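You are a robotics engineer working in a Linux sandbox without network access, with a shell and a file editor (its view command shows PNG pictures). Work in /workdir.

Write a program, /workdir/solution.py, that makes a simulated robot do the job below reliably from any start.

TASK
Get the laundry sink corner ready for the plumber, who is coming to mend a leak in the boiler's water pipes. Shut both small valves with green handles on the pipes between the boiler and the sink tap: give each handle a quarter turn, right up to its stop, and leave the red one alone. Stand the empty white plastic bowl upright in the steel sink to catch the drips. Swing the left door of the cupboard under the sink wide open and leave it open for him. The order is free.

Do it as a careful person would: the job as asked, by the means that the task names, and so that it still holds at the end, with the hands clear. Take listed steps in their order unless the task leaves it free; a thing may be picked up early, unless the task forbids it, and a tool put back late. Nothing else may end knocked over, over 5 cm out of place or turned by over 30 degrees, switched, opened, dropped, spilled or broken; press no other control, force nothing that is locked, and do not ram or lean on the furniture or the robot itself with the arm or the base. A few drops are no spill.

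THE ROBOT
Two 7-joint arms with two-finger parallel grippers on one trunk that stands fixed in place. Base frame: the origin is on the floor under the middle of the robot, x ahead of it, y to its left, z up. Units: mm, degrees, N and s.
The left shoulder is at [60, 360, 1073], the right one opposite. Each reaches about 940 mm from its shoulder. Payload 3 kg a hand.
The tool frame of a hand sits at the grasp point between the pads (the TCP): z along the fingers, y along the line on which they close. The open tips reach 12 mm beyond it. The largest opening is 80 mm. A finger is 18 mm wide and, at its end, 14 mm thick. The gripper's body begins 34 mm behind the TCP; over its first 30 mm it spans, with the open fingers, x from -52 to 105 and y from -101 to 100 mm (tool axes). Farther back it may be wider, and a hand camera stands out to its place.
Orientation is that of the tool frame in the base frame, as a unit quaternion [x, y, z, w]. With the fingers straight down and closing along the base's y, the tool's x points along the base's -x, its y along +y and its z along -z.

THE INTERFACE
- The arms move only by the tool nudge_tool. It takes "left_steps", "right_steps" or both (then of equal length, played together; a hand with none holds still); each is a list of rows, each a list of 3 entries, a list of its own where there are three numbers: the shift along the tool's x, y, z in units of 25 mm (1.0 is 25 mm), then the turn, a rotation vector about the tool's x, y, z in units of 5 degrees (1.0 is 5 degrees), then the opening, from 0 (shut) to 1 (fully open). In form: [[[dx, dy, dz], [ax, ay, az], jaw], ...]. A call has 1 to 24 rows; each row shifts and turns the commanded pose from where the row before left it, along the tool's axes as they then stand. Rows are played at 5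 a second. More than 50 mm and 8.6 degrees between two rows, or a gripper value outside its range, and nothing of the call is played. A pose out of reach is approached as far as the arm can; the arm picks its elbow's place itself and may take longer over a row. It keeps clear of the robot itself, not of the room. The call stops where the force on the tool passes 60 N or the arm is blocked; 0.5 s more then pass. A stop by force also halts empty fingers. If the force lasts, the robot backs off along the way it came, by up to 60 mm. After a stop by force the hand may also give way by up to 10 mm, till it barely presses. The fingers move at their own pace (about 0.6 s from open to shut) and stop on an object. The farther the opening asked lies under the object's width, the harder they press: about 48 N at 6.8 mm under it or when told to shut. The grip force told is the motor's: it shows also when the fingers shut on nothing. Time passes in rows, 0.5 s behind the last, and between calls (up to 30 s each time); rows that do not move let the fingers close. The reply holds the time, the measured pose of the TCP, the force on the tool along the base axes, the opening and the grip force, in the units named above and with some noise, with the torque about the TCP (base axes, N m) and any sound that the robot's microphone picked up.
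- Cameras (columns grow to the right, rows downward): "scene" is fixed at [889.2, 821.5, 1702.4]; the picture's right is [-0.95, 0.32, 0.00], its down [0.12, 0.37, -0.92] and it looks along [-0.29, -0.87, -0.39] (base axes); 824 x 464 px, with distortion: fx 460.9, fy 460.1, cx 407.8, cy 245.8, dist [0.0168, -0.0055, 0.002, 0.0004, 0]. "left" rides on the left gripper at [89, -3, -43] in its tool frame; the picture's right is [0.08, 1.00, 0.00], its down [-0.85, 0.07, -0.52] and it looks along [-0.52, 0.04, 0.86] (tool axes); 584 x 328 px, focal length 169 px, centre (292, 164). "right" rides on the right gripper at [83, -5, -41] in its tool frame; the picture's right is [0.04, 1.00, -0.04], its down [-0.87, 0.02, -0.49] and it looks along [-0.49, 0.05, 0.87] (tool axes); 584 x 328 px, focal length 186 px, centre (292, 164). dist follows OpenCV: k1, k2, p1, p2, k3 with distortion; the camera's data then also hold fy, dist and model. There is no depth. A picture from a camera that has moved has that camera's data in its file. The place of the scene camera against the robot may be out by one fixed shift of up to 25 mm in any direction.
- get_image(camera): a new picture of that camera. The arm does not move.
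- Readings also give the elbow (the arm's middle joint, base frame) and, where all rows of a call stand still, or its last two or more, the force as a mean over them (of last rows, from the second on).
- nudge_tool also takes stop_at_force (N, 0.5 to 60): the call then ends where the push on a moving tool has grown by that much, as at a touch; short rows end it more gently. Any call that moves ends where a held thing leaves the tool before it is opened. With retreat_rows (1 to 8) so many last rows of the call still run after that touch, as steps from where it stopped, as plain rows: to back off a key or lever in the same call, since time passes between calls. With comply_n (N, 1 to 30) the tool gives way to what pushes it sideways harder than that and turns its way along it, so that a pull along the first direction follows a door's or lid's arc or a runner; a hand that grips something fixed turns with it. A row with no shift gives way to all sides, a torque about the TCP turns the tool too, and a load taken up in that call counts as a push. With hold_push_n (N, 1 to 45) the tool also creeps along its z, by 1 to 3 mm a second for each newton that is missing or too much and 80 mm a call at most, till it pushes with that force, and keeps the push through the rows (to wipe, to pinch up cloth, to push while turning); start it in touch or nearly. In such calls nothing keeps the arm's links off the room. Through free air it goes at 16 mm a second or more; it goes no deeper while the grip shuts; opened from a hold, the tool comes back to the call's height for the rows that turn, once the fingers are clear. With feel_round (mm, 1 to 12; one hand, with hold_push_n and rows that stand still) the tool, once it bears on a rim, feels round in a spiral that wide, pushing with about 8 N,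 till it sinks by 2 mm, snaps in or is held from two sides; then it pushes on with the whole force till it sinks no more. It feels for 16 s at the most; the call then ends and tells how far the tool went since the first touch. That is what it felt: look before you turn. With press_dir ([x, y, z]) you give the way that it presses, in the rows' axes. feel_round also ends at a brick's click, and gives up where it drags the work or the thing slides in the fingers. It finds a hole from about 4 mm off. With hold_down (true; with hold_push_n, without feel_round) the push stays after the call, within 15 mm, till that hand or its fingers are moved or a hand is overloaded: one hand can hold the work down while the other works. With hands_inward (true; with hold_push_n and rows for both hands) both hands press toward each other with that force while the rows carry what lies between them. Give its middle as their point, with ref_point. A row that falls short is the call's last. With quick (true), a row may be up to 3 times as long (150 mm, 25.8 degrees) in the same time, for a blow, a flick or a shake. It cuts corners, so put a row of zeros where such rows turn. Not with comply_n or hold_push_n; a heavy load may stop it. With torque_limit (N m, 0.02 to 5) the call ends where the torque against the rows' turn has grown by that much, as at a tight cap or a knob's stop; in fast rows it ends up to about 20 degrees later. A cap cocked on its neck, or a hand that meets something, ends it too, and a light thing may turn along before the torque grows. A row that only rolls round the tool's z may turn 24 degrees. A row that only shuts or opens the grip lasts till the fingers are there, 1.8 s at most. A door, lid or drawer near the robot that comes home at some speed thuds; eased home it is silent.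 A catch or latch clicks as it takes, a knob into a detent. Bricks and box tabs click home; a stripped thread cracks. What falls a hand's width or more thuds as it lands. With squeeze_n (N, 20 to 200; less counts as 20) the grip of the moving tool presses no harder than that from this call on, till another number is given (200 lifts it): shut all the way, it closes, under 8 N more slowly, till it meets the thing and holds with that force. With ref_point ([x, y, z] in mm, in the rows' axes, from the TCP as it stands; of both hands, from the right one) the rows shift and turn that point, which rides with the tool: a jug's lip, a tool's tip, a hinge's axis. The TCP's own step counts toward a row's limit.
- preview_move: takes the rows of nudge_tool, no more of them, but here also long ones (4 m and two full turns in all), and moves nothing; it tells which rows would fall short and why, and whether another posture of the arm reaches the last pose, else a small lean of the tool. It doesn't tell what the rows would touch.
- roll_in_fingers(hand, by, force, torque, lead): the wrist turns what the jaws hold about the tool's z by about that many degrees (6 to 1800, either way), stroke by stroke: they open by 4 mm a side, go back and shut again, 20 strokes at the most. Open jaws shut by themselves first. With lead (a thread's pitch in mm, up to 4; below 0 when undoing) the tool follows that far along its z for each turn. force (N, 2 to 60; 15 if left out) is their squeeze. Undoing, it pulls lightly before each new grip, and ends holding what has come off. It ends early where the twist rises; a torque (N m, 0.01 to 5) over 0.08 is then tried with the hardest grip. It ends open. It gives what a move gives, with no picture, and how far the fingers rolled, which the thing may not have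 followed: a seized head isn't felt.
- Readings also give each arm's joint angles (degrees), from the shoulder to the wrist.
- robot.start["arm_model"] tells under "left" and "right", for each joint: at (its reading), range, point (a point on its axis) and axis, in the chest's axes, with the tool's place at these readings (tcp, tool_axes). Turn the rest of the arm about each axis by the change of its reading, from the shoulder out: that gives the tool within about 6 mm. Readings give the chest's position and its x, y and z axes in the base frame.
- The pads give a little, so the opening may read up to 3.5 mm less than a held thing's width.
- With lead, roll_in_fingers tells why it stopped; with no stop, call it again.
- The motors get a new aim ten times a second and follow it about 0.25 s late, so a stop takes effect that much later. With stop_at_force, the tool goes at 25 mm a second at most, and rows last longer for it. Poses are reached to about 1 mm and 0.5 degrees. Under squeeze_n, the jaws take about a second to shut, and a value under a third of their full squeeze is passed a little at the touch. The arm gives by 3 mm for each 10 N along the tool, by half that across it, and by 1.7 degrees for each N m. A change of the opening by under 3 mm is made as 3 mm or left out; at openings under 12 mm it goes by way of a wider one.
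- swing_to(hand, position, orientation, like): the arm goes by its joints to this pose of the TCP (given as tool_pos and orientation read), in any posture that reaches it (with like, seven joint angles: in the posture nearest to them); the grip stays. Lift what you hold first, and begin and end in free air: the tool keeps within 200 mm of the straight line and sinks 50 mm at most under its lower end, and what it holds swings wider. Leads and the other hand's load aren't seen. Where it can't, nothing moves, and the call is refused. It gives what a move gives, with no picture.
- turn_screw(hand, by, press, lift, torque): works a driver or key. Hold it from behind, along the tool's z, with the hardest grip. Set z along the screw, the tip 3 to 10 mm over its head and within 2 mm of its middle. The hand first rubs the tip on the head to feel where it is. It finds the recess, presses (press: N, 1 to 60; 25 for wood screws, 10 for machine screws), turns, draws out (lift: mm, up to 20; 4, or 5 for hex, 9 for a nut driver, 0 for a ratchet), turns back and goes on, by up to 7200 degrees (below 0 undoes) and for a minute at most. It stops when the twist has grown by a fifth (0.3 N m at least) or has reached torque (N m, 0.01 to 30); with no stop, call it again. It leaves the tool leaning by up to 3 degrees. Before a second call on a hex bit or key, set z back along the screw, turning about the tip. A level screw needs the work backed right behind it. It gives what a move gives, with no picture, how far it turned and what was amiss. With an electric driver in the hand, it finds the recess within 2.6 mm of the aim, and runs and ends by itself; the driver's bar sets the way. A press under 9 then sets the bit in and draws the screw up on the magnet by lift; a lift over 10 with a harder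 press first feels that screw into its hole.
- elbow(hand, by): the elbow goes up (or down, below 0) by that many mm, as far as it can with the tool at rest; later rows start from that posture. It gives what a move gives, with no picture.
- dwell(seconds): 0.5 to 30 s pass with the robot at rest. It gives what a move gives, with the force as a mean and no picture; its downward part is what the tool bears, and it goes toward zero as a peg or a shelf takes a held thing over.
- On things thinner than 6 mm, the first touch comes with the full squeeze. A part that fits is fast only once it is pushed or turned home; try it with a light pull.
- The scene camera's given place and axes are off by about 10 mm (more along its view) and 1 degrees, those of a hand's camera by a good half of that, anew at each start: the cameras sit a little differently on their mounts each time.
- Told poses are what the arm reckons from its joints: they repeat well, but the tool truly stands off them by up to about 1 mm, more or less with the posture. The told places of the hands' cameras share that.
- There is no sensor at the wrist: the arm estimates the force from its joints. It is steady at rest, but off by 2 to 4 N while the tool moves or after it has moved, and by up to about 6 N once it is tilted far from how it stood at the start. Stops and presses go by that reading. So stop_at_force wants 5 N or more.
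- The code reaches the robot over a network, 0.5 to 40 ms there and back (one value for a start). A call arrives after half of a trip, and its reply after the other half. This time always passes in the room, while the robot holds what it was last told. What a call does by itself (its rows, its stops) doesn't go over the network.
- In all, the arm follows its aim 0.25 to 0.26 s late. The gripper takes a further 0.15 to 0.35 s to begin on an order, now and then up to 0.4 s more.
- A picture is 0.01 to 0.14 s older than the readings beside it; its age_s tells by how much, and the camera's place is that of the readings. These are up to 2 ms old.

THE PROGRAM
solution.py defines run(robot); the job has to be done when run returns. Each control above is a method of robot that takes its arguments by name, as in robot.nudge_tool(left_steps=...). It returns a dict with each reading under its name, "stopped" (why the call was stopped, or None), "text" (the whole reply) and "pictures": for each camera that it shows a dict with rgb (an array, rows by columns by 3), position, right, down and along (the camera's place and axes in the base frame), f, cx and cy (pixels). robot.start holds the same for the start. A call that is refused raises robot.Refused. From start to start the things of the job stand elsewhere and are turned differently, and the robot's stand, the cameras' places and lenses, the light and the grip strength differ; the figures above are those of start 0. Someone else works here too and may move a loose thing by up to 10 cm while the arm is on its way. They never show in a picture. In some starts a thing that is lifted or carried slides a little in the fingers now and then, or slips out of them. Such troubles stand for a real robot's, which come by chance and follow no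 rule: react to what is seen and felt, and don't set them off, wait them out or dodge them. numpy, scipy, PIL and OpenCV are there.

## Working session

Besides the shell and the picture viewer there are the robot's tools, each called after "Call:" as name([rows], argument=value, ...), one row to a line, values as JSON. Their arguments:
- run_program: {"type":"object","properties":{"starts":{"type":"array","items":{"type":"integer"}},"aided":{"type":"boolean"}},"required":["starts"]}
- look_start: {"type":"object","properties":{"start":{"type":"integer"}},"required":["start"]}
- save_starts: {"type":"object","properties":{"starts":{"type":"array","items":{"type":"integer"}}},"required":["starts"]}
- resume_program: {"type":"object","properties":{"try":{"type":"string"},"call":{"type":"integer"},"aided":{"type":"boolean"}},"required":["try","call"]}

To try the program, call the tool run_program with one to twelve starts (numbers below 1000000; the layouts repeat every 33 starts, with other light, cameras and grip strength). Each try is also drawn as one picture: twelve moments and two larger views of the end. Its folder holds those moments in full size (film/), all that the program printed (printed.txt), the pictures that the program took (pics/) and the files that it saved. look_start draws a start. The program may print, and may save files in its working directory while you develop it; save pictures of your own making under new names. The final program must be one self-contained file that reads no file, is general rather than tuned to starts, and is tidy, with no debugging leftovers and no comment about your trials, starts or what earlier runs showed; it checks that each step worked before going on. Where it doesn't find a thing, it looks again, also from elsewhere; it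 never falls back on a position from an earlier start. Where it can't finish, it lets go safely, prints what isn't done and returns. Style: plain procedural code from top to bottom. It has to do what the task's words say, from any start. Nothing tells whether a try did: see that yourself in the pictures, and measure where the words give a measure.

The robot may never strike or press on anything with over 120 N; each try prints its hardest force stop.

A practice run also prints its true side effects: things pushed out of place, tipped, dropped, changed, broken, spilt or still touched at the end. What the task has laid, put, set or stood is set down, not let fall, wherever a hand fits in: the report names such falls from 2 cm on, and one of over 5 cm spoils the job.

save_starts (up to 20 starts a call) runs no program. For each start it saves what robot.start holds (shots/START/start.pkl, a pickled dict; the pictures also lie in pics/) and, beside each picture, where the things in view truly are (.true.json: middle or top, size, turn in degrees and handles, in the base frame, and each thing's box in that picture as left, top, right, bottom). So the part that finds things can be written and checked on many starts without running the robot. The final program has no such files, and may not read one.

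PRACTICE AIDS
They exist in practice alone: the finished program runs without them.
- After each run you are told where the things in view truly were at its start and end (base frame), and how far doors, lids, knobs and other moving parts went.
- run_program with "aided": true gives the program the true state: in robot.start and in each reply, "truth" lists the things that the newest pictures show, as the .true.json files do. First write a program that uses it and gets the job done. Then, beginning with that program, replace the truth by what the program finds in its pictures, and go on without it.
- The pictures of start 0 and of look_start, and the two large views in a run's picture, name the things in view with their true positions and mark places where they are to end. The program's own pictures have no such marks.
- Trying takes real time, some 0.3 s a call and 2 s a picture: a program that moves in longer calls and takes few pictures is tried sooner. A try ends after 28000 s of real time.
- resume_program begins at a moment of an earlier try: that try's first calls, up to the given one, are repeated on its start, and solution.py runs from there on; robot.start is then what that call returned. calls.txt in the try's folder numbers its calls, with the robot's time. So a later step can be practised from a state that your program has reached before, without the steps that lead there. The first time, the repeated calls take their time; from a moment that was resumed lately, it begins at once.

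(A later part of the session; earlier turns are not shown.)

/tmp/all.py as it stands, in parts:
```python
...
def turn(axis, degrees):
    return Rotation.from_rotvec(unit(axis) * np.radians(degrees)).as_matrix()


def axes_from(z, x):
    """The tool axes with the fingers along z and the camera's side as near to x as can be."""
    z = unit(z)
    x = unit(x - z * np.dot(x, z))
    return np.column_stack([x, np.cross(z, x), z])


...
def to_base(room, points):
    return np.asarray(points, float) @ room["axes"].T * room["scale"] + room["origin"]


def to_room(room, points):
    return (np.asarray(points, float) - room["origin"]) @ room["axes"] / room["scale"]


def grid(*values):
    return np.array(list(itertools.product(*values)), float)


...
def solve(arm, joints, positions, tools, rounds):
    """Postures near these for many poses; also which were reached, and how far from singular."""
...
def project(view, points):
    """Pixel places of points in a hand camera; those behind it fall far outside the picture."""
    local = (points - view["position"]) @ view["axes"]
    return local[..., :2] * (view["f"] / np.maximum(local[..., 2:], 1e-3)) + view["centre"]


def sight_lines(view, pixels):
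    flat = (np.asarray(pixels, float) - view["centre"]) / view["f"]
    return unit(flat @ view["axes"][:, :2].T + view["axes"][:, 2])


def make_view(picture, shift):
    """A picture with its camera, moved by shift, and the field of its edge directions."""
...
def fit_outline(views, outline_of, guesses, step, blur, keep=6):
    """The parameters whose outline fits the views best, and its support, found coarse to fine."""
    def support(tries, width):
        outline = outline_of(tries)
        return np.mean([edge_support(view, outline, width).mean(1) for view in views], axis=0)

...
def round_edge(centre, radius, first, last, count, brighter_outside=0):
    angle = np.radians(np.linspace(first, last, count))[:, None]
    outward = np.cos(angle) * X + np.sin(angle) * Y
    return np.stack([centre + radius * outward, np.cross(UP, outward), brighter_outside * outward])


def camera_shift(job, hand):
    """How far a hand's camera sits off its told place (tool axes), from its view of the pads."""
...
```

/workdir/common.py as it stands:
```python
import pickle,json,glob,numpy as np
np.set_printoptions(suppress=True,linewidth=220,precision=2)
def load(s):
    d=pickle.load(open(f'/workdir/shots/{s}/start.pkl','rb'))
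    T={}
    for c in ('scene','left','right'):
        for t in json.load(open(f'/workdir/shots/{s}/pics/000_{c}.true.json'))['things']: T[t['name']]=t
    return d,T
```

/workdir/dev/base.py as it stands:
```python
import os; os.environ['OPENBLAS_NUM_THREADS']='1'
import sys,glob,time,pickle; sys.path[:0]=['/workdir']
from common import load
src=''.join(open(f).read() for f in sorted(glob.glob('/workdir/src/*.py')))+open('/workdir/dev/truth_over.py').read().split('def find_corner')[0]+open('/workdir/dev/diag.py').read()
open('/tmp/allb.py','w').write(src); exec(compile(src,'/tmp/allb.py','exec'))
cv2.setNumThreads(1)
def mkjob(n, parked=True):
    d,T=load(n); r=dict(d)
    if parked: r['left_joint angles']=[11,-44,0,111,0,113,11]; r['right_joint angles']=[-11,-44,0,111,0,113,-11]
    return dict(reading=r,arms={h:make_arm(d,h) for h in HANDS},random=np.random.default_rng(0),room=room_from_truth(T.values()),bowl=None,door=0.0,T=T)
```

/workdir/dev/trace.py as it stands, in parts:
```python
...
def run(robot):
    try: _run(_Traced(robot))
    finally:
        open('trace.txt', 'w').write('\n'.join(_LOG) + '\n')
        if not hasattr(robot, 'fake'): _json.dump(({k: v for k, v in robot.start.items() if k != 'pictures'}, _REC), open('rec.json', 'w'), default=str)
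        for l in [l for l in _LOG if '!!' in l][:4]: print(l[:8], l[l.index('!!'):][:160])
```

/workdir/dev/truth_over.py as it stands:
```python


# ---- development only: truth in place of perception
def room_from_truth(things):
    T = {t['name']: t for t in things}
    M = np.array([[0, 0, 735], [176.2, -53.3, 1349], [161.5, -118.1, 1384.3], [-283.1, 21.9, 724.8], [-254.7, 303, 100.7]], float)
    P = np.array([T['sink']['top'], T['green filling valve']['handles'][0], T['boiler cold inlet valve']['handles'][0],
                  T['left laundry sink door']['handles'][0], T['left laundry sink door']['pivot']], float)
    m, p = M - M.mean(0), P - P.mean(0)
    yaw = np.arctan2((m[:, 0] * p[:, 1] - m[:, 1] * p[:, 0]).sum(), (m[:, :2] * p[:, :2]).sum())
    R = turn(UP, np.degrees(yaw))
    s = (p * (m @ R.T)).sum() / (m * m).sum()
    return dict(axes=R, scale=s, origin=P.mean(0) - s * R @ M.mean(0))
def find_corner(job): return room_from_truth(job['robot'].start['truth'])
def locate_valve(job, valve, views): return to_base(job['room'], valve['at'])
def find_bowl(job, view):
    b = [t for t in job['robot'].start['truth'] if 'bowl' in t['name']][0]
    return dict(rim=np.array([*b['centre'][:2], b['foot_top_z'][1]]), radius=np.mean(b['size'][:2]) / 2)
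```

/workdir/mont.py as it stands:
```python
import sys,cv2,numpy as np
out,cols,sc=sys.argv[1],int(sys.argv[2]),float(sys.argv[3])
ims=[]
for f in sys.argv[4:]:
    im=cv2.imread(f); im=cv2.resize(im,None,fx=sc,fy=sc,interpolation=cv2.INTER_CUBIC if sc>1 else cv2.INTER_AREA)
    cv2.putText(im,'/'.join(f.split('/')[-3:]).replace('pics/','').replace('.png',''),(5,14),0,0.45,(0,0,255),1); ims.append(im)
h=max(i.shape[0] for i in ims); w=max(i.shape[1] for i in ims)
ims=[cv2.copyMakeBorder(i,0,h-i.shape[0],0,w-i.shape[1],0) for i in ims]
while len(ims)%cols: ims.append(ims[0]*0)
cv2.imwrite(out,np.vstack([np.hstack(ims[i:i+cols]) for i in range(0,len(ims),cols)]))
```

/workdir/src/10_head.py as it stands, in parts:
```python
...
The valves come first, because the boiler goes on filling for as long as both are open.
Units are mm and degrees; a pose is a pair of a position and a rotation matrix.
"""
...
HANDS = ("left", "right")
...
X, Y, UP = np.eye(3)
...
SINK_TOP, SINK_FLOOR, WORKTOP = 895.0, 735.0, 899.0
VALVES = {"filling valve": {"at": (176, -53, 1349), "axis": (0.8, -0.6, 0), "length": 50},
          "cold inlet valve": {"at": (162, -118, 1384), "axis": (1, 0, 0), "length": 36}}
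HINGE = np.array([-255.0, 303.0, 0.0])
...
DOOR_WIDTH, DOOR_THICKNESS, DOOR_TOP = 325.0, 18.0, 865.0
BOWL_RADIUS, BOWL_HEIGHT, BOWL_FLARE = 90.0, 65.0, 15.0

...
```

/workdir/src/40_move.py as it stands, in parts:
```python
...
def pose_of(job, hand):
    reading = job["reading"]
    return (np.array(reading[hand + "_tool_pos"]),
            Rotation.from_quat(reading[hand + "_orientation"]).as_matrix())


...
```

```bash
cd /workdir; cat > tr.sh <<'E'
#!/bin/sh
# compact trace
grep -v "plan_route [0-9]" $1/trace.txt | awk '/ swing /&&!/!!|STOP/{next} {print}' | sed -E 's/ +/ /g; s/\[ /[/g; s/stop_at_force/saf/; s/, /,/g; s/ rows \{\}/r/; s/nudge //; s/plan_strokes //' | cut -c1-${2:-190}
E
chmod +x tr.sh; ./tr.sh runs/014_start5 230; ls runs/014_start5
```

```text
 > right strokes 6 ways 136 best ('0.71',4,'cost 0.35','move 118',[32,22,-11,78,-100,52,-75]) cpu 0.10
1 right t 3.7 q [28 22 -5 78 -102 53 -75] F [0.2,0.4,-3.4] Tz -0.48 gap 80.1 15 rows {'quick': True} [90.0,90.0,([618.0,450.0,942.0],0),0.0]
2 image right [90.0,90.0,([618.0,450.0,942.0],0),0.0]
3 right t 4.8 q [23 31 -5 64 -99 47 -79] F [-2.6,-0.6,-2.2] Tz -0.52 gap 32.1 3r [90.0,90.0,([618.0,450.0,942.0],0),0.0]
4 image right [90.0,90.0,([618.0,450.0,942.0],0),0.0]
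5 right t 6.9 q [19 39 -4 50 -95 44 -86] F [-2.7,-0.7,-1.2] Tz -0.58 gap 32.1 2 rows {'saf': 15} [90.0,90.0,([618.0,450.0,942.0],0),0.0]
6 image right [90.0,90.0,([618.0,450.0,942.0],0),0.0]
7 right t 8.4 q [19 39 -4 51 -95 44 -86] F [-1.8,0.2,-1.4] Tz -0.67 gap 15.6 1r STOP stopped in row 1 (right hand): the force on the tool passed its limit at 70 N (the readings are from after the [90.0,90.0,([618.0,450.0,942.0],0)
8 right t 9.7 q [20 39 -5 51 -94 44 -2] F [-4.8,-2.6,-1.5] Tz -0.78 gap 14.4 4r [11.2,90.0,([618.0,450.0,942.0],0),0.0]
9 right t 12.7 q [19 39 -4 50 -92 45 13] F [1.8,-0.2,0.4] Tz -0.75 gap 13.8 12 rows {'torque_limit': 0.4} STOP stopped in row 11 (right hand): the torque grew by the amount asked; the commanded pose is now the measured on [-0.0,90
10 right t 14.1 q [20 39 -5 51 -94 44 15] F [0.5,-1.8,-0.3] Tz -0.46 gap 31.8 1r [-0.0,90.0,([618.0,450.0,942.0],0),0.0]
11 right t 15.4 q [27 24 -6 74 -100 51 25] F [0.0,-1.0,-0.5] Tz -0.54 gap 31.8 4r [-0.0,90.0,([618.0,450.0,942.0],0),0.0]
12 image right [-0.0,90.0,([618.0,450.0,942.0],0),0.0]
 > right strokes 6 ways 260 best ('0.89',0,'cost 0.00','move 95',[-22,9,31,86,-113,13,-71]) cpu 0.36
18 image right [-0.0,90.0,([618.0,450.0,942.0],0),0.0]
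19 right t 23.2 q [-18 22 30 72 -107 14 -84] F [-1.1,-3.1,-1.1] Tz -0.49 gap 31.8 3r [-0.0,90.0,([618.0,450.0,942.0],0),0.0]
20 image right [-0.0,90.0,([618.0,450.0,942.0],0),0.0]
21 right t 25.3 q [-15 32 30 60 -101 15 -95] F [-2.6,-1.6,0.5] Tz -0.49 gap 31.8 2 rows {'saf': 15} [-0.0,90.0,([618.0,450.0,942.0],0),0.0]
22 image right [-0.0,90.0,([618.0,450.0,942.0],0),0.0]
23 right t 26.4 q [-15 32 30 60 -101 15 -95] F [-2.4,-1.3,0.4] Tz -0.53 gap 13.2 1r [-0.0,90.0,([618.0,450.0,942.0],0),0.0]
24 right t 27.7 q [-18 33 36 60 -104 17 -12] F [-0.1,-1.1,-1.6] Tz -0.62 gap 13.2 4r [-0.0,6.6,([618.0,450.0,942.0],0),0.0]
25 right t 30.9 q [-18 33 37 60 -104 17 6] F [-1.1,0.0,-1.9] Tz -0.61 gap 13.2 12 rows {'torque_limit': 0.4} STOP stopped in row 12 (right hand): the torque grew by the amount asked; the commanded pose is now the measured on [-0.0
26 right t 32.0 q [-18 33 37 60 -103 17 6] F [-1.1,-0.9,-2.6] Tz -0.26 gap 32.1 1r [-0.0,-0.0,([618.0,450.0,942.0],0),0.0]
27 right t 34.0 q [-24 14 35 82 -111 15 26] F [0.0,-0.3,-1.2] Tz -0.55 gap 32.1 4r [-0.0,-0.0,([618.0,450.0,942.0],0),0.0]
28 image right [-0.0,-0.0,([618.0,450.0,942.0],0),0.0]
 > right strokes 5 ways 605 best ('0.33',1,'cost 0.00','move 111',[-10,-44,-1,111,0,112,34]) cpu 0.11
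 > left strokes 5 ways 814 best ('0.14',3,'cost 0.00','move 50',[12,-45,-11,111,-8,113,47]) cpu 0.11
 > left strokes 64 ways 498 best ('0.21',8,'cost 0.10','move 44',[15,-19,-16,123,-13,69,49]) cpu 0.12
 > right strokes 64 ways 593 best ('0.57',12,'cost 0.30','move 84',[53,41,12,55,-19,56,22]) cpu 0.11
40 image left [-0.0,-0.0,([618.0,450.0,942.0],0),0.0]
 > left strokes 5 ways 805 best ('0.10',3,'cost 0.00','move 43',[10,-45,-10,111,-7,113,45]) cpu 0.10
 > left strokes 480 ways 848 best ('0.21',148,'cost 0.00','move 68',[-1,8,-23,113,20,65,-23]) cpu 1.59
 > right strokes 480 ways 1070 best ('1.30',367,'cost 0.58','move 88',[50,44,6,71,1,30,82]) cpu 1.34
46 left t 61.3 q [-2 8 -23 113 19 65 -23] F [0.5,0.4,0.1] Tz -0.09 gap 48.0 1r [-0.0,-0.0,([618.0,450.0,942.0],0),0.0]
47 image left [-0.0,-0.0,([618.0,450.0,942.0],0),0.0]
48 left t 65.5 q [-1 14 -20 119 24 54 -26] F [0.4,-0.4,1.8] Tz -0.12 gap 48.0 4 rows {'saf': 12} [-0.0,-0.0,([618.0,450.0,942.0],0),0.0]
49 image left [-0.0,-0.0,([618.0,450.0,942.0],0),0.0]
50 left t 67.2 q [-1 14 -20 119 24 54 -26] F [0.5,-0.1,1.8] Tz -0.12 gap 2.7 1r [-0.0,-0.0,([616.0,448.0,950.0],6),0.0]
51 image left [-0.0,-0.0,([616.0,448.0,950.0],6),0.0]
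52 left t 68.3 q [-1 12 -21 118 23 56 -25] F [0.7,-0.5,-0.9] Tz 0.12 gap 2.7 3r [-0.0,-0.0,([616.0,448.0,974.0],6),0.0]
53 image left [-0.0,-0.0,([616.0,448.0,974.0],6),0.0]
54 left t 73.7 q [20 12 0 119 19 42 18] F [-0.3,-0.5,-1.2] Tz 0.00 gap 2.7 24r [-0.0,-0.0,([632.0,46.0,973.0],6),0.0]
55 left t 76.2 q [28 40 2 76 12 54 34] F [-0.1,0.1,-1.8] Tz 0.01 gap 2.7 10r [-0.0,-0.0,([726.0,-128.0,974.0],6),0.0]
56 image left [-0.0,-0.0,([726.0,-128.0,974.0],6),0.0]
57 left t 84.8 q [29 57 2 75 16 39 29] F [1.7,-0.8,1.0] Tz -0.05 gap 2.7 21 rows {'saf': 6} STOP stopped in row 20 (left hand): the force on the tool changed by as much as was asked; the commanded pose now l [-0.0,-0.0,([728.0,-12
58 image left [-0.0,-0.0,([728.0,-128.0,784.0],6),0.0]
59 left t 86.1 q [29 57 2 75 16 39 29] F [1.8,-0.6,1.6] Tz -0.04 gap 39.9 1r [-0.0,-0.0,([727.0,-134.0,782.0],4),0.0]
60 left t 88.2 q [29 40 0 75 13 55 34] F [-0.3,-0.4,0.7] Tz 0.05 gap 39.9 8r [-0.0,-0.0,([727.0,-134.0,782.0],4),0.0]
61 image left [-0.0,-0.0,([727.0,-134.0,782.0],4),0.0]
 > left strokes 5 ways 784 best ('0.23',3,'cost 0.00','move 85',[5,-44,-7,111,-5,113,42]) cpu 0.10
 > left strokes 160 ways 259 best ('0.33',0,'cost 0.00','move 112',[51,42,15,126,-117,72,-17]) cpu 0.99
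 > right strokes 160 ways 617 best ('0.33',0,'cost 0.00','move 122',[32,36,23,146,-123,81,-8]) cpu 1.04
75 image right [-0.0,-0.0,([727.0,-134.0,782.0],4),0.0]
76 right t 110.6 q [33 38 20 143 -125 79 -8] F [-1.1,-2.6,-0.6] Tz -0.26 gap 36.3 2r [-0.0,-0.0,([727.0,-134.0,782.0],4),0.0]
77 image right [-0.0,-0.0,([727.0,-134.0,782.0],4),0.0]
78 right t 112.1 q [32 40 18 140 -128 78 -8] F [-0.9,-1.8,-1.5] Tz -0.27 gap 36.3 2 rows {'saf': 12} [-0.0,-0.0,([727.0,-134.0,782.0],4),0.0]
79 image right [-0.0,-0.0,([727.0,-134.0,782.0],4),0.0]
80 right t 113.3 q [32 40 18 140 -128 78 -8] F [-0.7,0.9,-1.6] Tz -0.28 gap 10.2 1r [-0.0,-0.0,([727.0,-134.0,782.0],4),0.0]
81 right t 117.6 q [39 45 29 133 -94 89 -8] F [3.0,1.8,-1.9] Tz -0.21 gap 10.2 19r [-0.0,-0.0,([727.0,-134.0,782.0],4),20.7]
82 right t 118.9 q [39 45 29 133 -94 89 -8] F [0.6,-1.4,-1.7] Tz -0.22 gap 36.3 1r [-0.0,-0.0,([727.0,-134.0,782.0],4),20.7]
83 right t 120.0 q [41 44 31 133 -90 91 -7] F [0.2,-2.0,-2.3] Tz -0.39 gap 36.3 2r [-0.0,-0.0,([727.0,-134.0,782.0],4),20.7]
84 right t 121.1 q [41 44 31 133 -90 91 -7] F [0.4,-1.9,-2.4] Tz -0.39 gap 0.0 1r [-0.0,-0.0,([727.0,-134.0,782.0],4),20.7]
 > right strokes 5 ways 461 best ('0.27',2,'cost 0.00','move 90',[17,-46,-12,111,-10,114,4]) cpu 0.09
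 > left strokes 216 ways 0 best [] cpu 0.68
 > right strokes 216 ways 511 best ('0.32',182,'cost 0.00','move 108',[20,-8,22,153,-12,31,-103]) cpu 0.77
95 right t 138.7 q [21 -8 21 153 -13 31 -103] F [0.4,-0.4,-0.5] Tz -0.23 gap 0.0 1r [-0.0,-0.0,([727.0,-134.0,782.0],4),20.7]
96 image right [-0.0,-0.0,([727.0,-134.0,782.0],4),20.7]
97 right t 142.4 q [18 4 20 152 -26 23 -94] F [-1.0,-1.6,-0.8] Tz 0.04 gap 0.0 3 rows {'saf': 12} [-0.0,-0.0,([727.0,-134.0,782.0],4),20.7]
98 image right [-0.0,-0.0,([727.0,-134.0,782.0],4),20.7]
99 right t 147.7 q [41 20 34 129 -20 37 -66] F [-0.1,-1.4,-0.6] Tz -0.36 gap 0.0 24r [-0.0,-0.0,([727.0,-134.0,782.0],4),84.0]
100 right t 149.7 q [48 31 31 112 -24 43 -62] F [1.0,-0.7,0.3] Tz -0.16 gap 0.0 7r [-0.0,-0.0,([727.0,-134.0,782.0],4),99.9]
101 right t 150.8 q [45 25 35 112 -19 48 -65] F [-1.6,-0.4,-0.5] Tz -0.26 gap 0.0 3r [-0.0,-0.0,([727.0,-134.0,782.0],4),99.9]
102 image right [-0.0,-0.0,([727.0,-134.0,782.0],4),99.9]
 > right strokes 5 ways 439 best ('0.23',3,'cost 0.00','move 70',[8,-44,-9,111,-6,113,-46]) cpu 0.10
106 image left [-0.0,-0.0,([727.0,-134.0,782.0],4),99.9]
107 image right [-0.0,-0.0,([727.0,-134.0,782.0],4),99.9]
calls.txt
film
film.png
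pics
printed.txt
solution.py
trace.txt
```

```bash
cd /workdir && sed -i "s/rec.json/rec.txt/" dev/trace.py; python3 mont.py /tmp/m.png 3 1.0 runs/014_start5/pics/0{02,04,06,12,18,20,22,28,40,47,49,53,58,61,75,79,96,102}_*.png; ./tr.sh runs/014_start10 150 | grep -v "image\|>" | cut -c1-125 | sed -n '1,14p;24,40p'
```

```text
1 right t 3.9 q [6 20 7 100 -95 108 17] F [2.1,1.0,0.7] Tz 0.42 gap 80.1 12 rows {'quick': True} [90.0,90.0,([593.0,16.0,875.
2 right t 7.1 q [-1 18 4 91 -127 34 -51] F [1.2,1.3,0.8] Tz 0.28 gap 80.1 10 rows {'quick': True} [90.0,90.0,([593.0,16.0,875
4 right t 8.2 q [-3 29 3 74 -123 29 -56] F [2.5,3.2,1.6] Tz 0.24 gap 31.7 3r [90.0,90.0,([593.0,16.0,875.0],0),0.0]
6 right t 10.3 q [-4 37 3 62 -118 26 -63] F [2.2,2.1,0.2] Tz 0.23 gap 31.7 2 rows {'saf': 15} [90.0,90.0,([593.0,16.0,875.0],
8 right t 11.4 q [-4 37 3 62 -118 26 -63] F [2.2,0.5,1.1] Tz 0.19 gap 13.2 1r [90.0,90.0,([593.0,16.0,875.0],0),0.0]
9 right t 12.8 q [-12 38 16 62 -122 30 17] F [5.1,2.7,4.5] Tz 0.13 gap 12.8 4r [15.2,90.0,([593.0,16.0,875.0],0),0.0]
10 right t 15.3 q [-13 38 18 62 -122 30 33] F [2.6,1.0,1.9] Tz -0.06 gap 12.5 12 rows {'torque_limit': 0.4} STOP stopped in r
11 right t 16.4 q [-13 38 18 62 -122 30 34] F [2.8,1.1,0.9] Tz 0.15 gap 31.7 1r [-0.0,90.0,([593.0,16.0,875.0],0),0.0]
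12 right t 17.7 q [-12 21 18 87 -127 36 45] F [2.8,1.8,0.9] Tz 0.22 gap 31.7 4r [-0.0,90.0,([593.0,16.0,875.0],0),0.0]
29 right t 36.7 q [40 51 -76 75 152 31 -102] F [2.6,1.2,0.2] Tz 0.20 gap 31.7 3r [-0.0,90.0,([593.0,16.0,875.0],0),0.0]
31 right t 38.9 q [31 58 -72 59 150 26 -94] F [2.3,1.4,-0.2] Tz 0.15 gap 31.7 2 rows {'saf': 15} [-0.0,90.0,([593.0,16.0,875.
33 right t 40.0 q [31 58 -72 60 150 27 -94] F [2.6,2.4,-0.4] Tz 0.16 gap 13.2 1r [-0.0,90.0,([593.0,16.0,875.0],0),0.0]
34 right t 41.3 q [20 46 -46 55 141 18 -25] F [2.8,5.6,1.8] Tz 0.06 gap 13.0 4r [-0.0,16.5,([593.0,16.0,875.0],0),0.0]
35 right t 43.9 q [18 44 -40 55 137 17 -8] F [3.2,1.0,1.4] Tz -0.05 gap 13.2 12 rows {'torque_limit': 0.4} STOP stopped in ro
70 right t 98.6 q [-7 60 -4 75 23 51 -31] F [1.5,-0.7,0.7] Tz 0.05 gap 40.3 1r [-0.0,-0.0,([749.0,-363.0,725.0],4),0.0]
71 right t 100.7 q [-6 43 -5 79 20 64 -26] F [0.0,0.2,0.1] Tz 0.16 gap 40.3 8r [-0.0,-0.0,([749.0,-363.0,725.0],4),0.0]
79 swing_to right !!REFUSED it found no way there; nothing moved [29. -20. 40. 150. -94. 126. -104.]
94 right t 129.3 q [46 48 -26 148 -152 64 -167] F [2.4,0.2,0.8] Tz 0.10 gap 36.3 1r [-0.0,-0.0,([749.0,-363.0,725.0],4),0.0]
96 right t 130.8 q [44 50 -26 144 -153 61 -167] F [1.7,2.3,1.0] Tz 0.14 gap 36.3 2 rows {'saf': 12} [-0.0,-0.0,([749.0,-363.0
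98 right t 131.9 q [44 50 -26 144 -153 61 -167] F [2.8,4.8,0.1] Tz 0.45 gap 13.2 1r [-0.0,-0.0,([749.0,-363.0,725.0],4),0.0]
99 right t 136.0 q [47 46 -16 151 -121 60 -171] F [5.9,5.3,0.0] Tz 0.62 gap 13.4 18r [-0.0,-0.0,([749.0,-363.0,725.0],4),21.0
100 right t 137.6 q [47 46 -16 151 -121 60 -171] F [2.3,1.1,0.2] Tz 0.19 gap 36.3 1r [-0.0,-0.0,([749.0,-363.0,725.0],4),21.0
101 right t 138.5 q [50 43 -14 154 -116 60 -173] F [1.9,1.7,-0.8] Tz 0.28 gap 36.3 2r [-0.0,-0.0,([749.0,-363.0,725.0],4),21.
102 right t 139.6 q [49 43 -14 154 -116 60 -173] F [1.7,1.7,-0.6] Tz 0.30 gap 0.0 1r [-0.0,-0.0,([749.0,-363.0,725.0],4),21.0
114 left t 157.8 q [62 59 4 62 -24 49 18] F [-2.6,0.4,1.6] Tz 0.06 gap 0.0 1r [-0.0,-0.0,([749.0,-363.0,725.0],4),21.0]
116 left t 160.8 q [61 69 3 51 -24 48 16] F [-0.6,2.4,0.0] Tz -0.13 gap 0.0 3 rows {'saf': 12} [-0.0,-0.0,([749.0,-363.0,725.
118 left t 166.3 q [45 30 21 129 -29 13 -3] F [-1.3,3.0,0.3] Tz -0.05 gap 0.0 24r [-0.0,-0.0,([749.0,-363.0,725.0],4),89.2]
119 left t 167.6 q [38 26 26 138 -28 12 -11] F [-0.1,5.4,1.5] Tz -0.05 gap 0.0 4r [-0.0,-0.0,([749.0,-363.0,725.0],4),100.8]
120 left t 168.7 q [25 16 40 142 -17 18 -20] F [-1.6,1.2,-1.7] Tz 0.02 gap 0.0 3r [-0.0,-0.0,([749.0,-363.0,725.0],4),100.8][ WARN:0@0.021] global loadsave.cpp:275 findDecoder imread_('runs/014_start5/pics/006_*.png'): can't open/read file: check file path/integrity
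Traceback (most recent call last):
  File "/workdir/mont.py", line 5, in <module>
    im=cv2.imread(f); im=cv2.resize(im,None,fx=sc,fy=sc,interpolation=cv2.INTER_CUBIC if sc>1 else cv2.INTER_AREA)
                         ~~~~~~~~~~^^^^^^^^^^^^^^^^^^^^^^^^^^^^^^^^^^^^^^^^^^^^^^^^^^^^^^^^^^^^^^^^^^^^^^^^^^^^^^^
cv2.error: OpenCV(4.12.0) /io/opencv/modules/imgproc/src/resize.cpp:4208: error: (-215:Assertion failed) !ssize.empty() in function 'resize'
```

View /tmp/m.png

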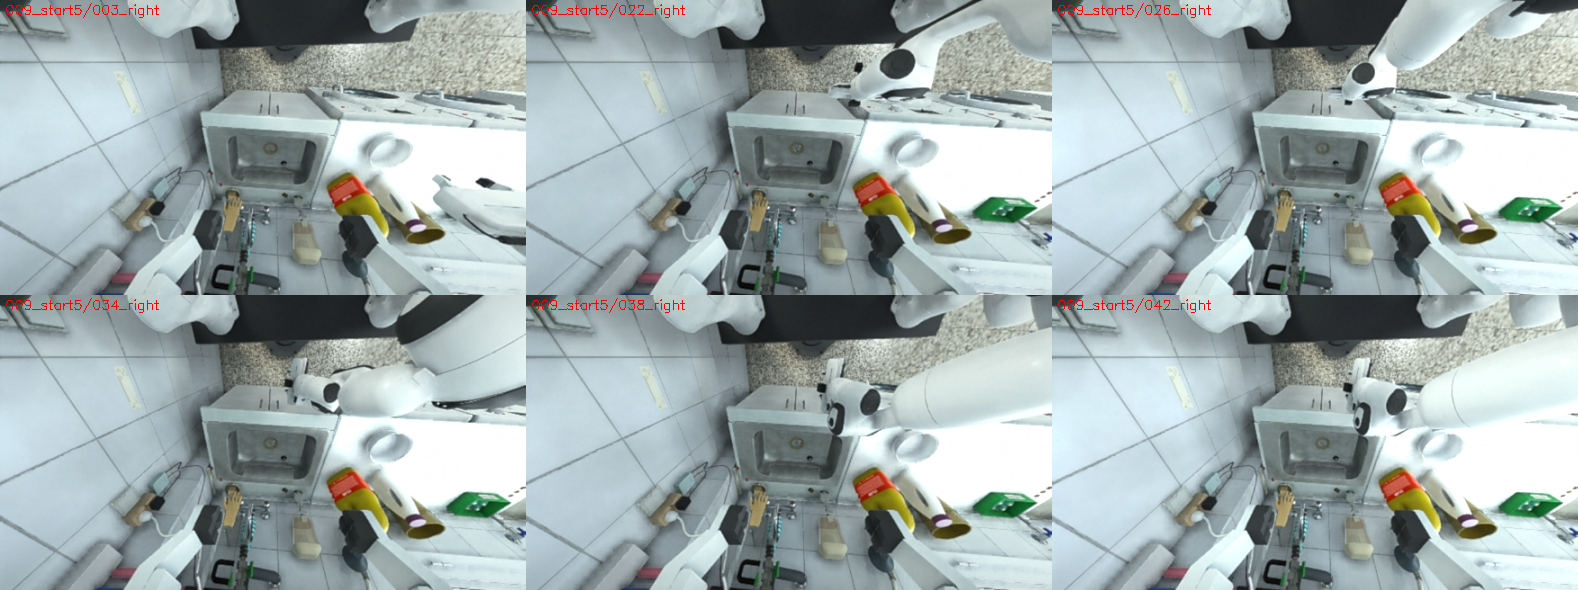

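```bash
cd /workdir && ls runs/014_start5/pics/*.png | xargs -n1 basename | tr '\n' ' '; F=($(ls runs/014_start5/pics/*.png | grep -v /000_)); python3 mont.py /tmp/m.png 3 0.9 $(for i in 0 1 2 3 4 6 7 8 9 10 12 14 15 16 18 19 21 23; do echo ${F[$i]}; done)
```

```text
000_left.png 000_right.png 000_scene.png 002_right.png 004_right.png 007_right.png 014_right.png 021_right.png 023_right.png 026_right.png 033_right.png 048_left.png 056_left.png 059_left.png 061_left.png 063_left.png 067_left.png 070_left.png 073_left.png 091_right.png 093_right.png 095_right.png 115_right.png 118_right.png 123_right.png 127_left.png 128_right.png 
```

View /tmp/m.png

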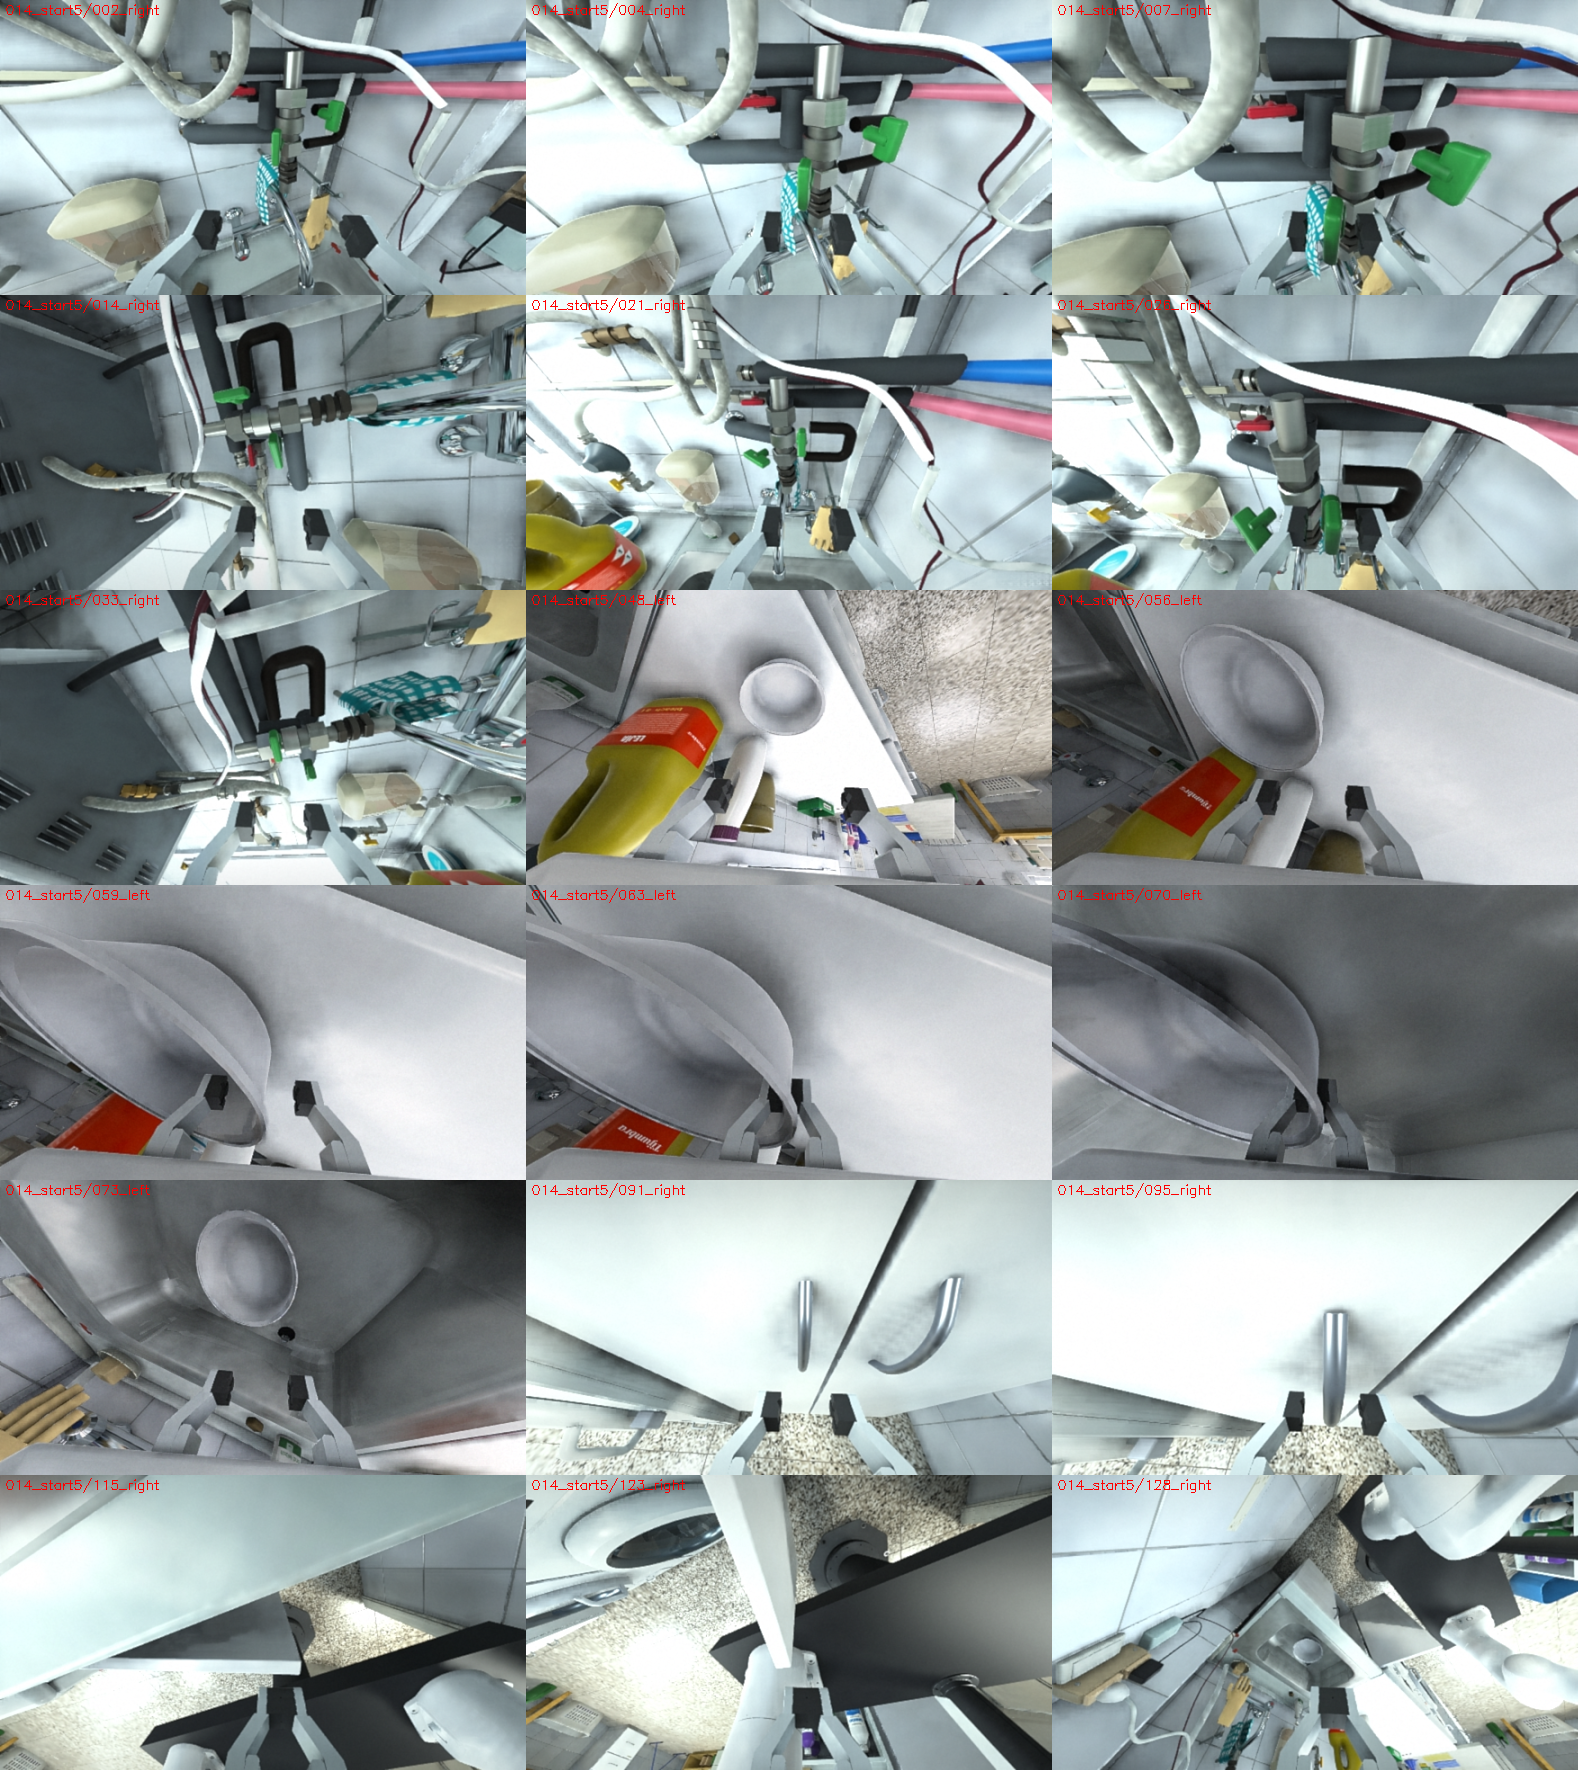

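```bash
cd /workdir && cat >> dev/base.py <<'E'
import json,re
def run_views(run):
    n=int(run.split('start')[-1]); job=mkjob(n%33,False); V=[]
    if os.path.exists(f'/workdir/shots/{n}'): job=mkjob(n,False); sh={h:camera_shift(job,h)[0] for h in HANDS}
    else: sh={h:np.array(v) for h,v in json.load(open(run+'/shift.txt')).items()}
    for f in sorted(glob.glob(run+'/pics/*.png')):
        k,h=os.path.basename(f)[:-4].split('_')
        if h=='scene': continue
        c=json.load(open(f[:-3]+'json')); c['rgb']=cv2.imread(f)[:,:,::-1]; A=np.column_stack([c['right'],c['down'],c['along']])
        if k=='000': sh[h]=A.T@pose_of(job,h)[1]@sh[h]; continue
        v=make_view(c,A@sh[h]); v['name']=f; v['hand']=h; V.append(v)
    return job,V
def sheet(ims,cols,out='/tmp/m.png'):
    while len(ims)%cols: ims.append(ims[0]*0)
    cv2.imwrite(out,np.vstack([np.hstack(ims[i:i+cols]) for i in range(0,len(ims),cols)])[:,:,::-1])
E
cat > /tmp/r.py <<'E'
exec(open('/workdir/dev/base.py').read())
ims=[]
for run in sorted(glob.glob('runs/014*')):
    job,V=run_views(run); room=job['room']
    for v in V[:8]:
      for name,val in VALVES.items():
        c=to_base(room,val['at']); u=project(v,c); d=np.linalg.norm(c-v['position']); k=2.0*d/v['f']
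        M=np.array([[k,0,80-k*u[0]],[0,k,80-k*u[1]]]); im=cv2.warpAffine(v['rgb'],M,(160,160),flags=cv2.INTER_CUBIC)
        i=[w is v for w in V].index(True); turned=90*(i>=(3 if name[0]=='f' else 7))
        A=axes_from(room['axes']@val['axis'],UP)@turn(UP,turned)
        for box in (grid((-val['length']/2,val['length']/2),(-5,5),(-8,8)),grid((-5,5),(-5,5),(8,22))):
            p=project(v,c+box@A.T*room['scale'])@M[:,:2].T+M[:,2]
            cv2.polylines(im,[cv2.convexHull(p.round().astype('i4'))],True,(255,0,0))
        ims.append(im)
        if i==1 and name[0]=='f':
            hsv=cv2.cvtColor(v['rgb'],cv2.COLOR_RGB2HSV); m=(hsv[...,1]>70)&(hsv[...,2]>40); print(run,np.bincount(hsv[...,0][m]//2,minlength=90)[25:50], hsv[int(u[1]),int(u[0])])
sheet(ims,8)
E
python3 /tmp/r.py
```

```text
runs/014_start0 [   0    0    0    0    0    0    0    0    0 1914  479  174  104   62   67  155   60   21   13   17   22  968  520  331 1247] [ 69 184 151]
runs/014_start10 [   0    0    1    0    3   10   44 1576  747   49   33   12   11   17   14    6   15   17   32 1072  191   37   40   39   22] [ 65 191 148]
runs/014_start5 [   0    0    0    0    0    0    3   28 2092  293   93   29   33   13    7    5   26   13   22  100  164  844   46    9    5] [ 66 167 162]
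```

View /tmp/m.png

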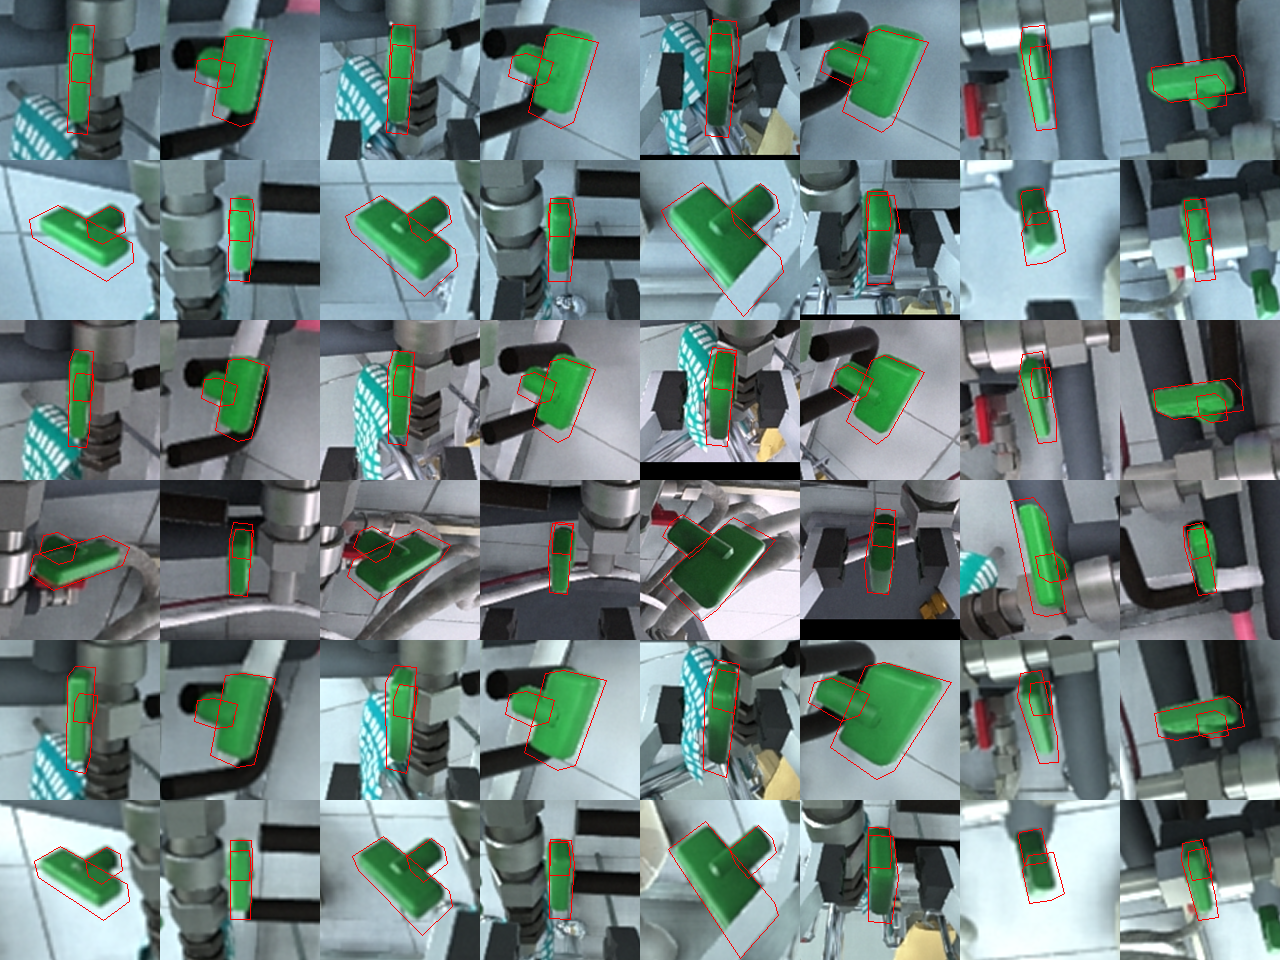

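```bash
cd /workdir && sed -i 's/"length": 50/"length": 46/; s/"length": 36/"length": 33/; s/= 90.0, 65.0, 15.0/= 90.0, 65.0, 11.0/' src/10_head.py && cat > src/60_find.py <<'E'

def green_patches(view):
    """The pixels of each patch that has the green of the valve handles, whatever the colour cast."""
    rgb = view["rgb"].astype(np.float32) + 1
    sample = rgb[::8, ::8].reshape(-1, 3)
    hsv = cv2.cvtColor(rgb / np.median(sample / sample[:, 1:2], axis=0), cv2.COLOR_RGB2HSV)
    mask = cv2.morphologyEx(cv2.inRange(hsv, (95, 0.35, 15), (152, 1, 999)), cv2.MORPH_OPEN, np.ones((3, 3)))
    count, labels, sizes, _ = cv2.connectedComponentsWithStats(mask)
    return [np.argwhere(labels == n)[:, ::-1] for n in range(1, count) if sizes[n, cv2.CC_STAT_AREA] > 40]


def valve_shape(view, room, valve, centre, turned):
    """The picture that a valve's wing and stem would give, turned so far from open."""
    axes = axes_from(room["axes"] @ valve["axis"], UP) @ turn(UP, turned) * room["scale"]
    shape, half = np.zeros(view["rgb"].shape[:2], np.uint8), valve["length"] / 2
    for corners in (grid((-half, half), (-3.5, 3.5), (-6, 8)), grid((-4.5, 4.5), (-4.5, 4.5), (8, 23))):
        pixels = np.clip(project(view, centre + corners @ axes.T), -999, 1999)
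        cv2.fillConvexPoly(shape, cv2.convexHull(np.int32(16 * pixels)), 1, shift=4)
    return shape


def sight_valve(view, room, valve, centre):
    """Find a valve that is about at centre: the camera's place, the line to it and its turn; or None."""
    patches, best, sighting = green_patches(view), 0.4, None
    pixels_per_mm = view["f"] / np.linalg.norm(centre - view["position"])
    for turned in range(0, 91, 15):
        shape = valve_shape(view, room, valve, centre, turned)
        drawn = np.argwhere(shape)[:, ::-1]
        for patch in patches if len(drawn) else []:
            offset = patch.mean(0) - drawn.mean(0)
            columns, rows = np.clip(np.round(patch - offset).astype(int), 0, np.array(shape.shape[::-1]) - 1).T
            shared = shape[rows, columns].sum()
            match = shared / (len(patch) + len(drawn) - shared) - (np.linalg.norm(offset) / pixels_per_mm / 60) ** 2
            if match > best:
                best, sighting = match, (view["position"], sight_lines(view, project(view, centre) + offset), turned)
    return sighting


def meeting_point(sightings, expected):
    """The point nearest to these sight lines; along them, the expected place has a say."""
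    weights, target = np.eye(3) / 7 ** 2, expected / 7 ** 2
    for position, line, _ in sightings:
        across = (np.eye(3) - np.outer(line, line)) / (np.linalg.norm(expected - position) / 120) ** 2
        weights, target = weights + across, target + across @ position
    return np.linalg.solve(weights, target)


def bowl_in_view(view, room, height, low, high):
    """The bowl's rim at that height, with its middle between low and high, and its support."""
    ring = round_edge((0, 0, 0), 1, 0, 352.5, 48)

    def outline_of(tries):
        centres = np.column_stack([tries[:, :2], np.full(len(tries), height)])
        return to_base(room, centres[:, None] + tries[:, 2, None, None] * ring[0]), ring[1] @ room["axes"].T, 0

    guesses = grid(np.arange(low[0], high[0], 5), np.arange(low[1], high[1], 5), BOWL_RADIUS + np.array((-3, 3)))
    (x, y, radius), support = fit_outline([view], outline_of, guesses, (5, 5, 4), 2.0)
    return {"rim": to_base(room, (x, y, height)), "radius": radius * room["scale"]}, support


E
cat > /tmp/r.py <<'E'
exec(open('/workdir/dev/base.py').read())
ims=[]; rng=np.random.default_rng(0)
for run in sorted(glob.glob('runs/014*')):
    job,V=run_views(run); room=job['room']
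    for (name,val),vs in zip(VALVES.items(),(V[:4],V[4:8])):
        true=to_base(room,val['at']); prior=true+rng.normal(0,7,3); c=prior; S=[]; A=axes_from(room['axes']@val['axis'],UP); out=[(prior-true)@A]
        t=time.process_time()
        for v in vs:
            s=sight_valve(v,room,val,c); S.append(s); c=meeting_point(S,prior); out.append((c-true)@A)
        print(run,name[:4],*[o.round(1) for o in out],[s[2] for s in S],'%.3f'%((time.process_time()-t)/4))
    b=to_room(room,job['T']['white plastic bowl']['centre']); print('  true bowl',b,np.array(job['T']['white plastic bowl']['size'])/2)
    for i,h,lo,hi in ((8,WORKTOP+65,(-260,320),(30,850)),(9,WORKTOP+65,(-260,320),(30,850)),(10,WORKTOP+65,(-260,320),(30,850)),(15,SINK_FLOOR+70,(-90,-160),(90,160)),(-1,SINK_FLOOR+70,(-90,-160),(90,160)),(8,WORKTOP+65,(-260,b[1]+60),(30,1000))):
        t=time.process_time(); B,s=bowl_in_view(V[i],room,h,lo,hi); print('  ',i,to_room(room,B['rim']),B['radius'].round(1),s.round(2),'%.2f'%(time.process_time()-t))
        if i in (8,9,15) and hi[1]<1000:
            im=V[i]['rgb'].copy()
            for u in project(V[i],round_edge(B['rim'],B['radius'],0,345,24)[0]): cv2.circle(im,tuple(u.round().astype(int)),1,(255,0,0),-1)
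            ims.append(im)
sheet(ims,3)
E
python3 /tmp/r.py
```

```text
runs/014_start0 fill [ 4.5 -0.8  1. ] [ 2.9 -1.1  0.2] [ 3.  -1.2 -0.1] [ 3.1 -1.2 -0.3] [ 3.  -1.2 -0.2] [0, 0, 0, 90] 0.009
runs/014_start0 cold [2.5 2.  3.2] [0.9 1.  2.4] [1.  0.2 1.9] [ 1.5 -0.3  1.1] [1.2 0.2 2. ] [0, 0, 0, 90] 0.008
  true bowl [-136.04  619.85  929.92] [92. 90. 33.]
   8 [-137.95  617.25  964.  ] 90.6 0.71 0.18
   9 [-136.5  617.2  964. ] 89.1 0.8 0.14
   10 [-147.45  600.2   964.  ] 84.2 0.32 0.13
   15 [ 11.3   -5.75 805.  ] 91.0 0.61 0.07
   -1 [-89.75 119.3  805.  ] 84.1 0.35 0.06
   8 [  9.3  994.85 964.  ] 91.0 0.21 0.08
runs/014_start10 fill [ -4.9 -10.3   4.5] [-2.2 -2.4  6.9] [-0.8 -1.2  3.6] [ 1.4 -0.4  0.5] [ 2.6 -0.4 -0.4] [0, 0, 0, 90] 0.009
runs/014_start10 cold [ 0.3  3.4 -9.3] [-3.7 -0.3 -5.8] [-3.2 -0.8 -5. ] [ 2.8 -0.4  1.1] [ 2.3 -0.5  0.8] [0, 0, 0, 90] 0.009
  true bowl [-133.96  426.61  930.95] [87.5 85.  31. ]
   8 [-137.25  427.2   964.  ] 87.2 0.76 0.12
   9 [-132.25  425.75  964.  ] 86.4 0.78 0.11
   10 [-137.   429.2  964. ] 81.6 0.39 0.11
   15 [-13.4   -0.05 805.  ] 79.2 0.62 0.06
   -1 [ -8.8   6.6 805. ] 82.9 0.61 0.06
   8 [-203.3   588.81  964.  ] 83.4 0.19 0.11
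runs/014_start5 fill [ -8.7  11.8 -11.3] [ 5.   0.2 -6.6] [ 4.  -0.2 -3.8] [ 1.3 -0.6  0.5] [ 0.7 -0.4  1.7] [0, 0, 0, 90] 0.008
runs/014_start5 cold [-2.2  4.2 -4.8] [ 2.2  0.4 -1.9] [ 1.1 -0.3  0.6] [ 0.3 -0.2  1.6] [0.8 0.  1.5] [0, 0, 0, 90] 0.008
  true bowl [-153.02  560.91  931.34] [90.  87.5 33.5]
   8 [-154.8  563.7  964. ] 89.1 0.84 0.12
   9 [-152.5  561.   964. ] 88.6 0.75 0.12
   10 [-152.55  568.    964.  ] 82.7 0.59 0.12
   15 [  0.25  -4.25 805.  ] 86.9 0.78 0.06
   -1 [  0.75 -13.   805.  ] 94.8 0.72 0.06
   8 [ 38.6  970.51 964.  ] 102.9 0.22 0.09
```

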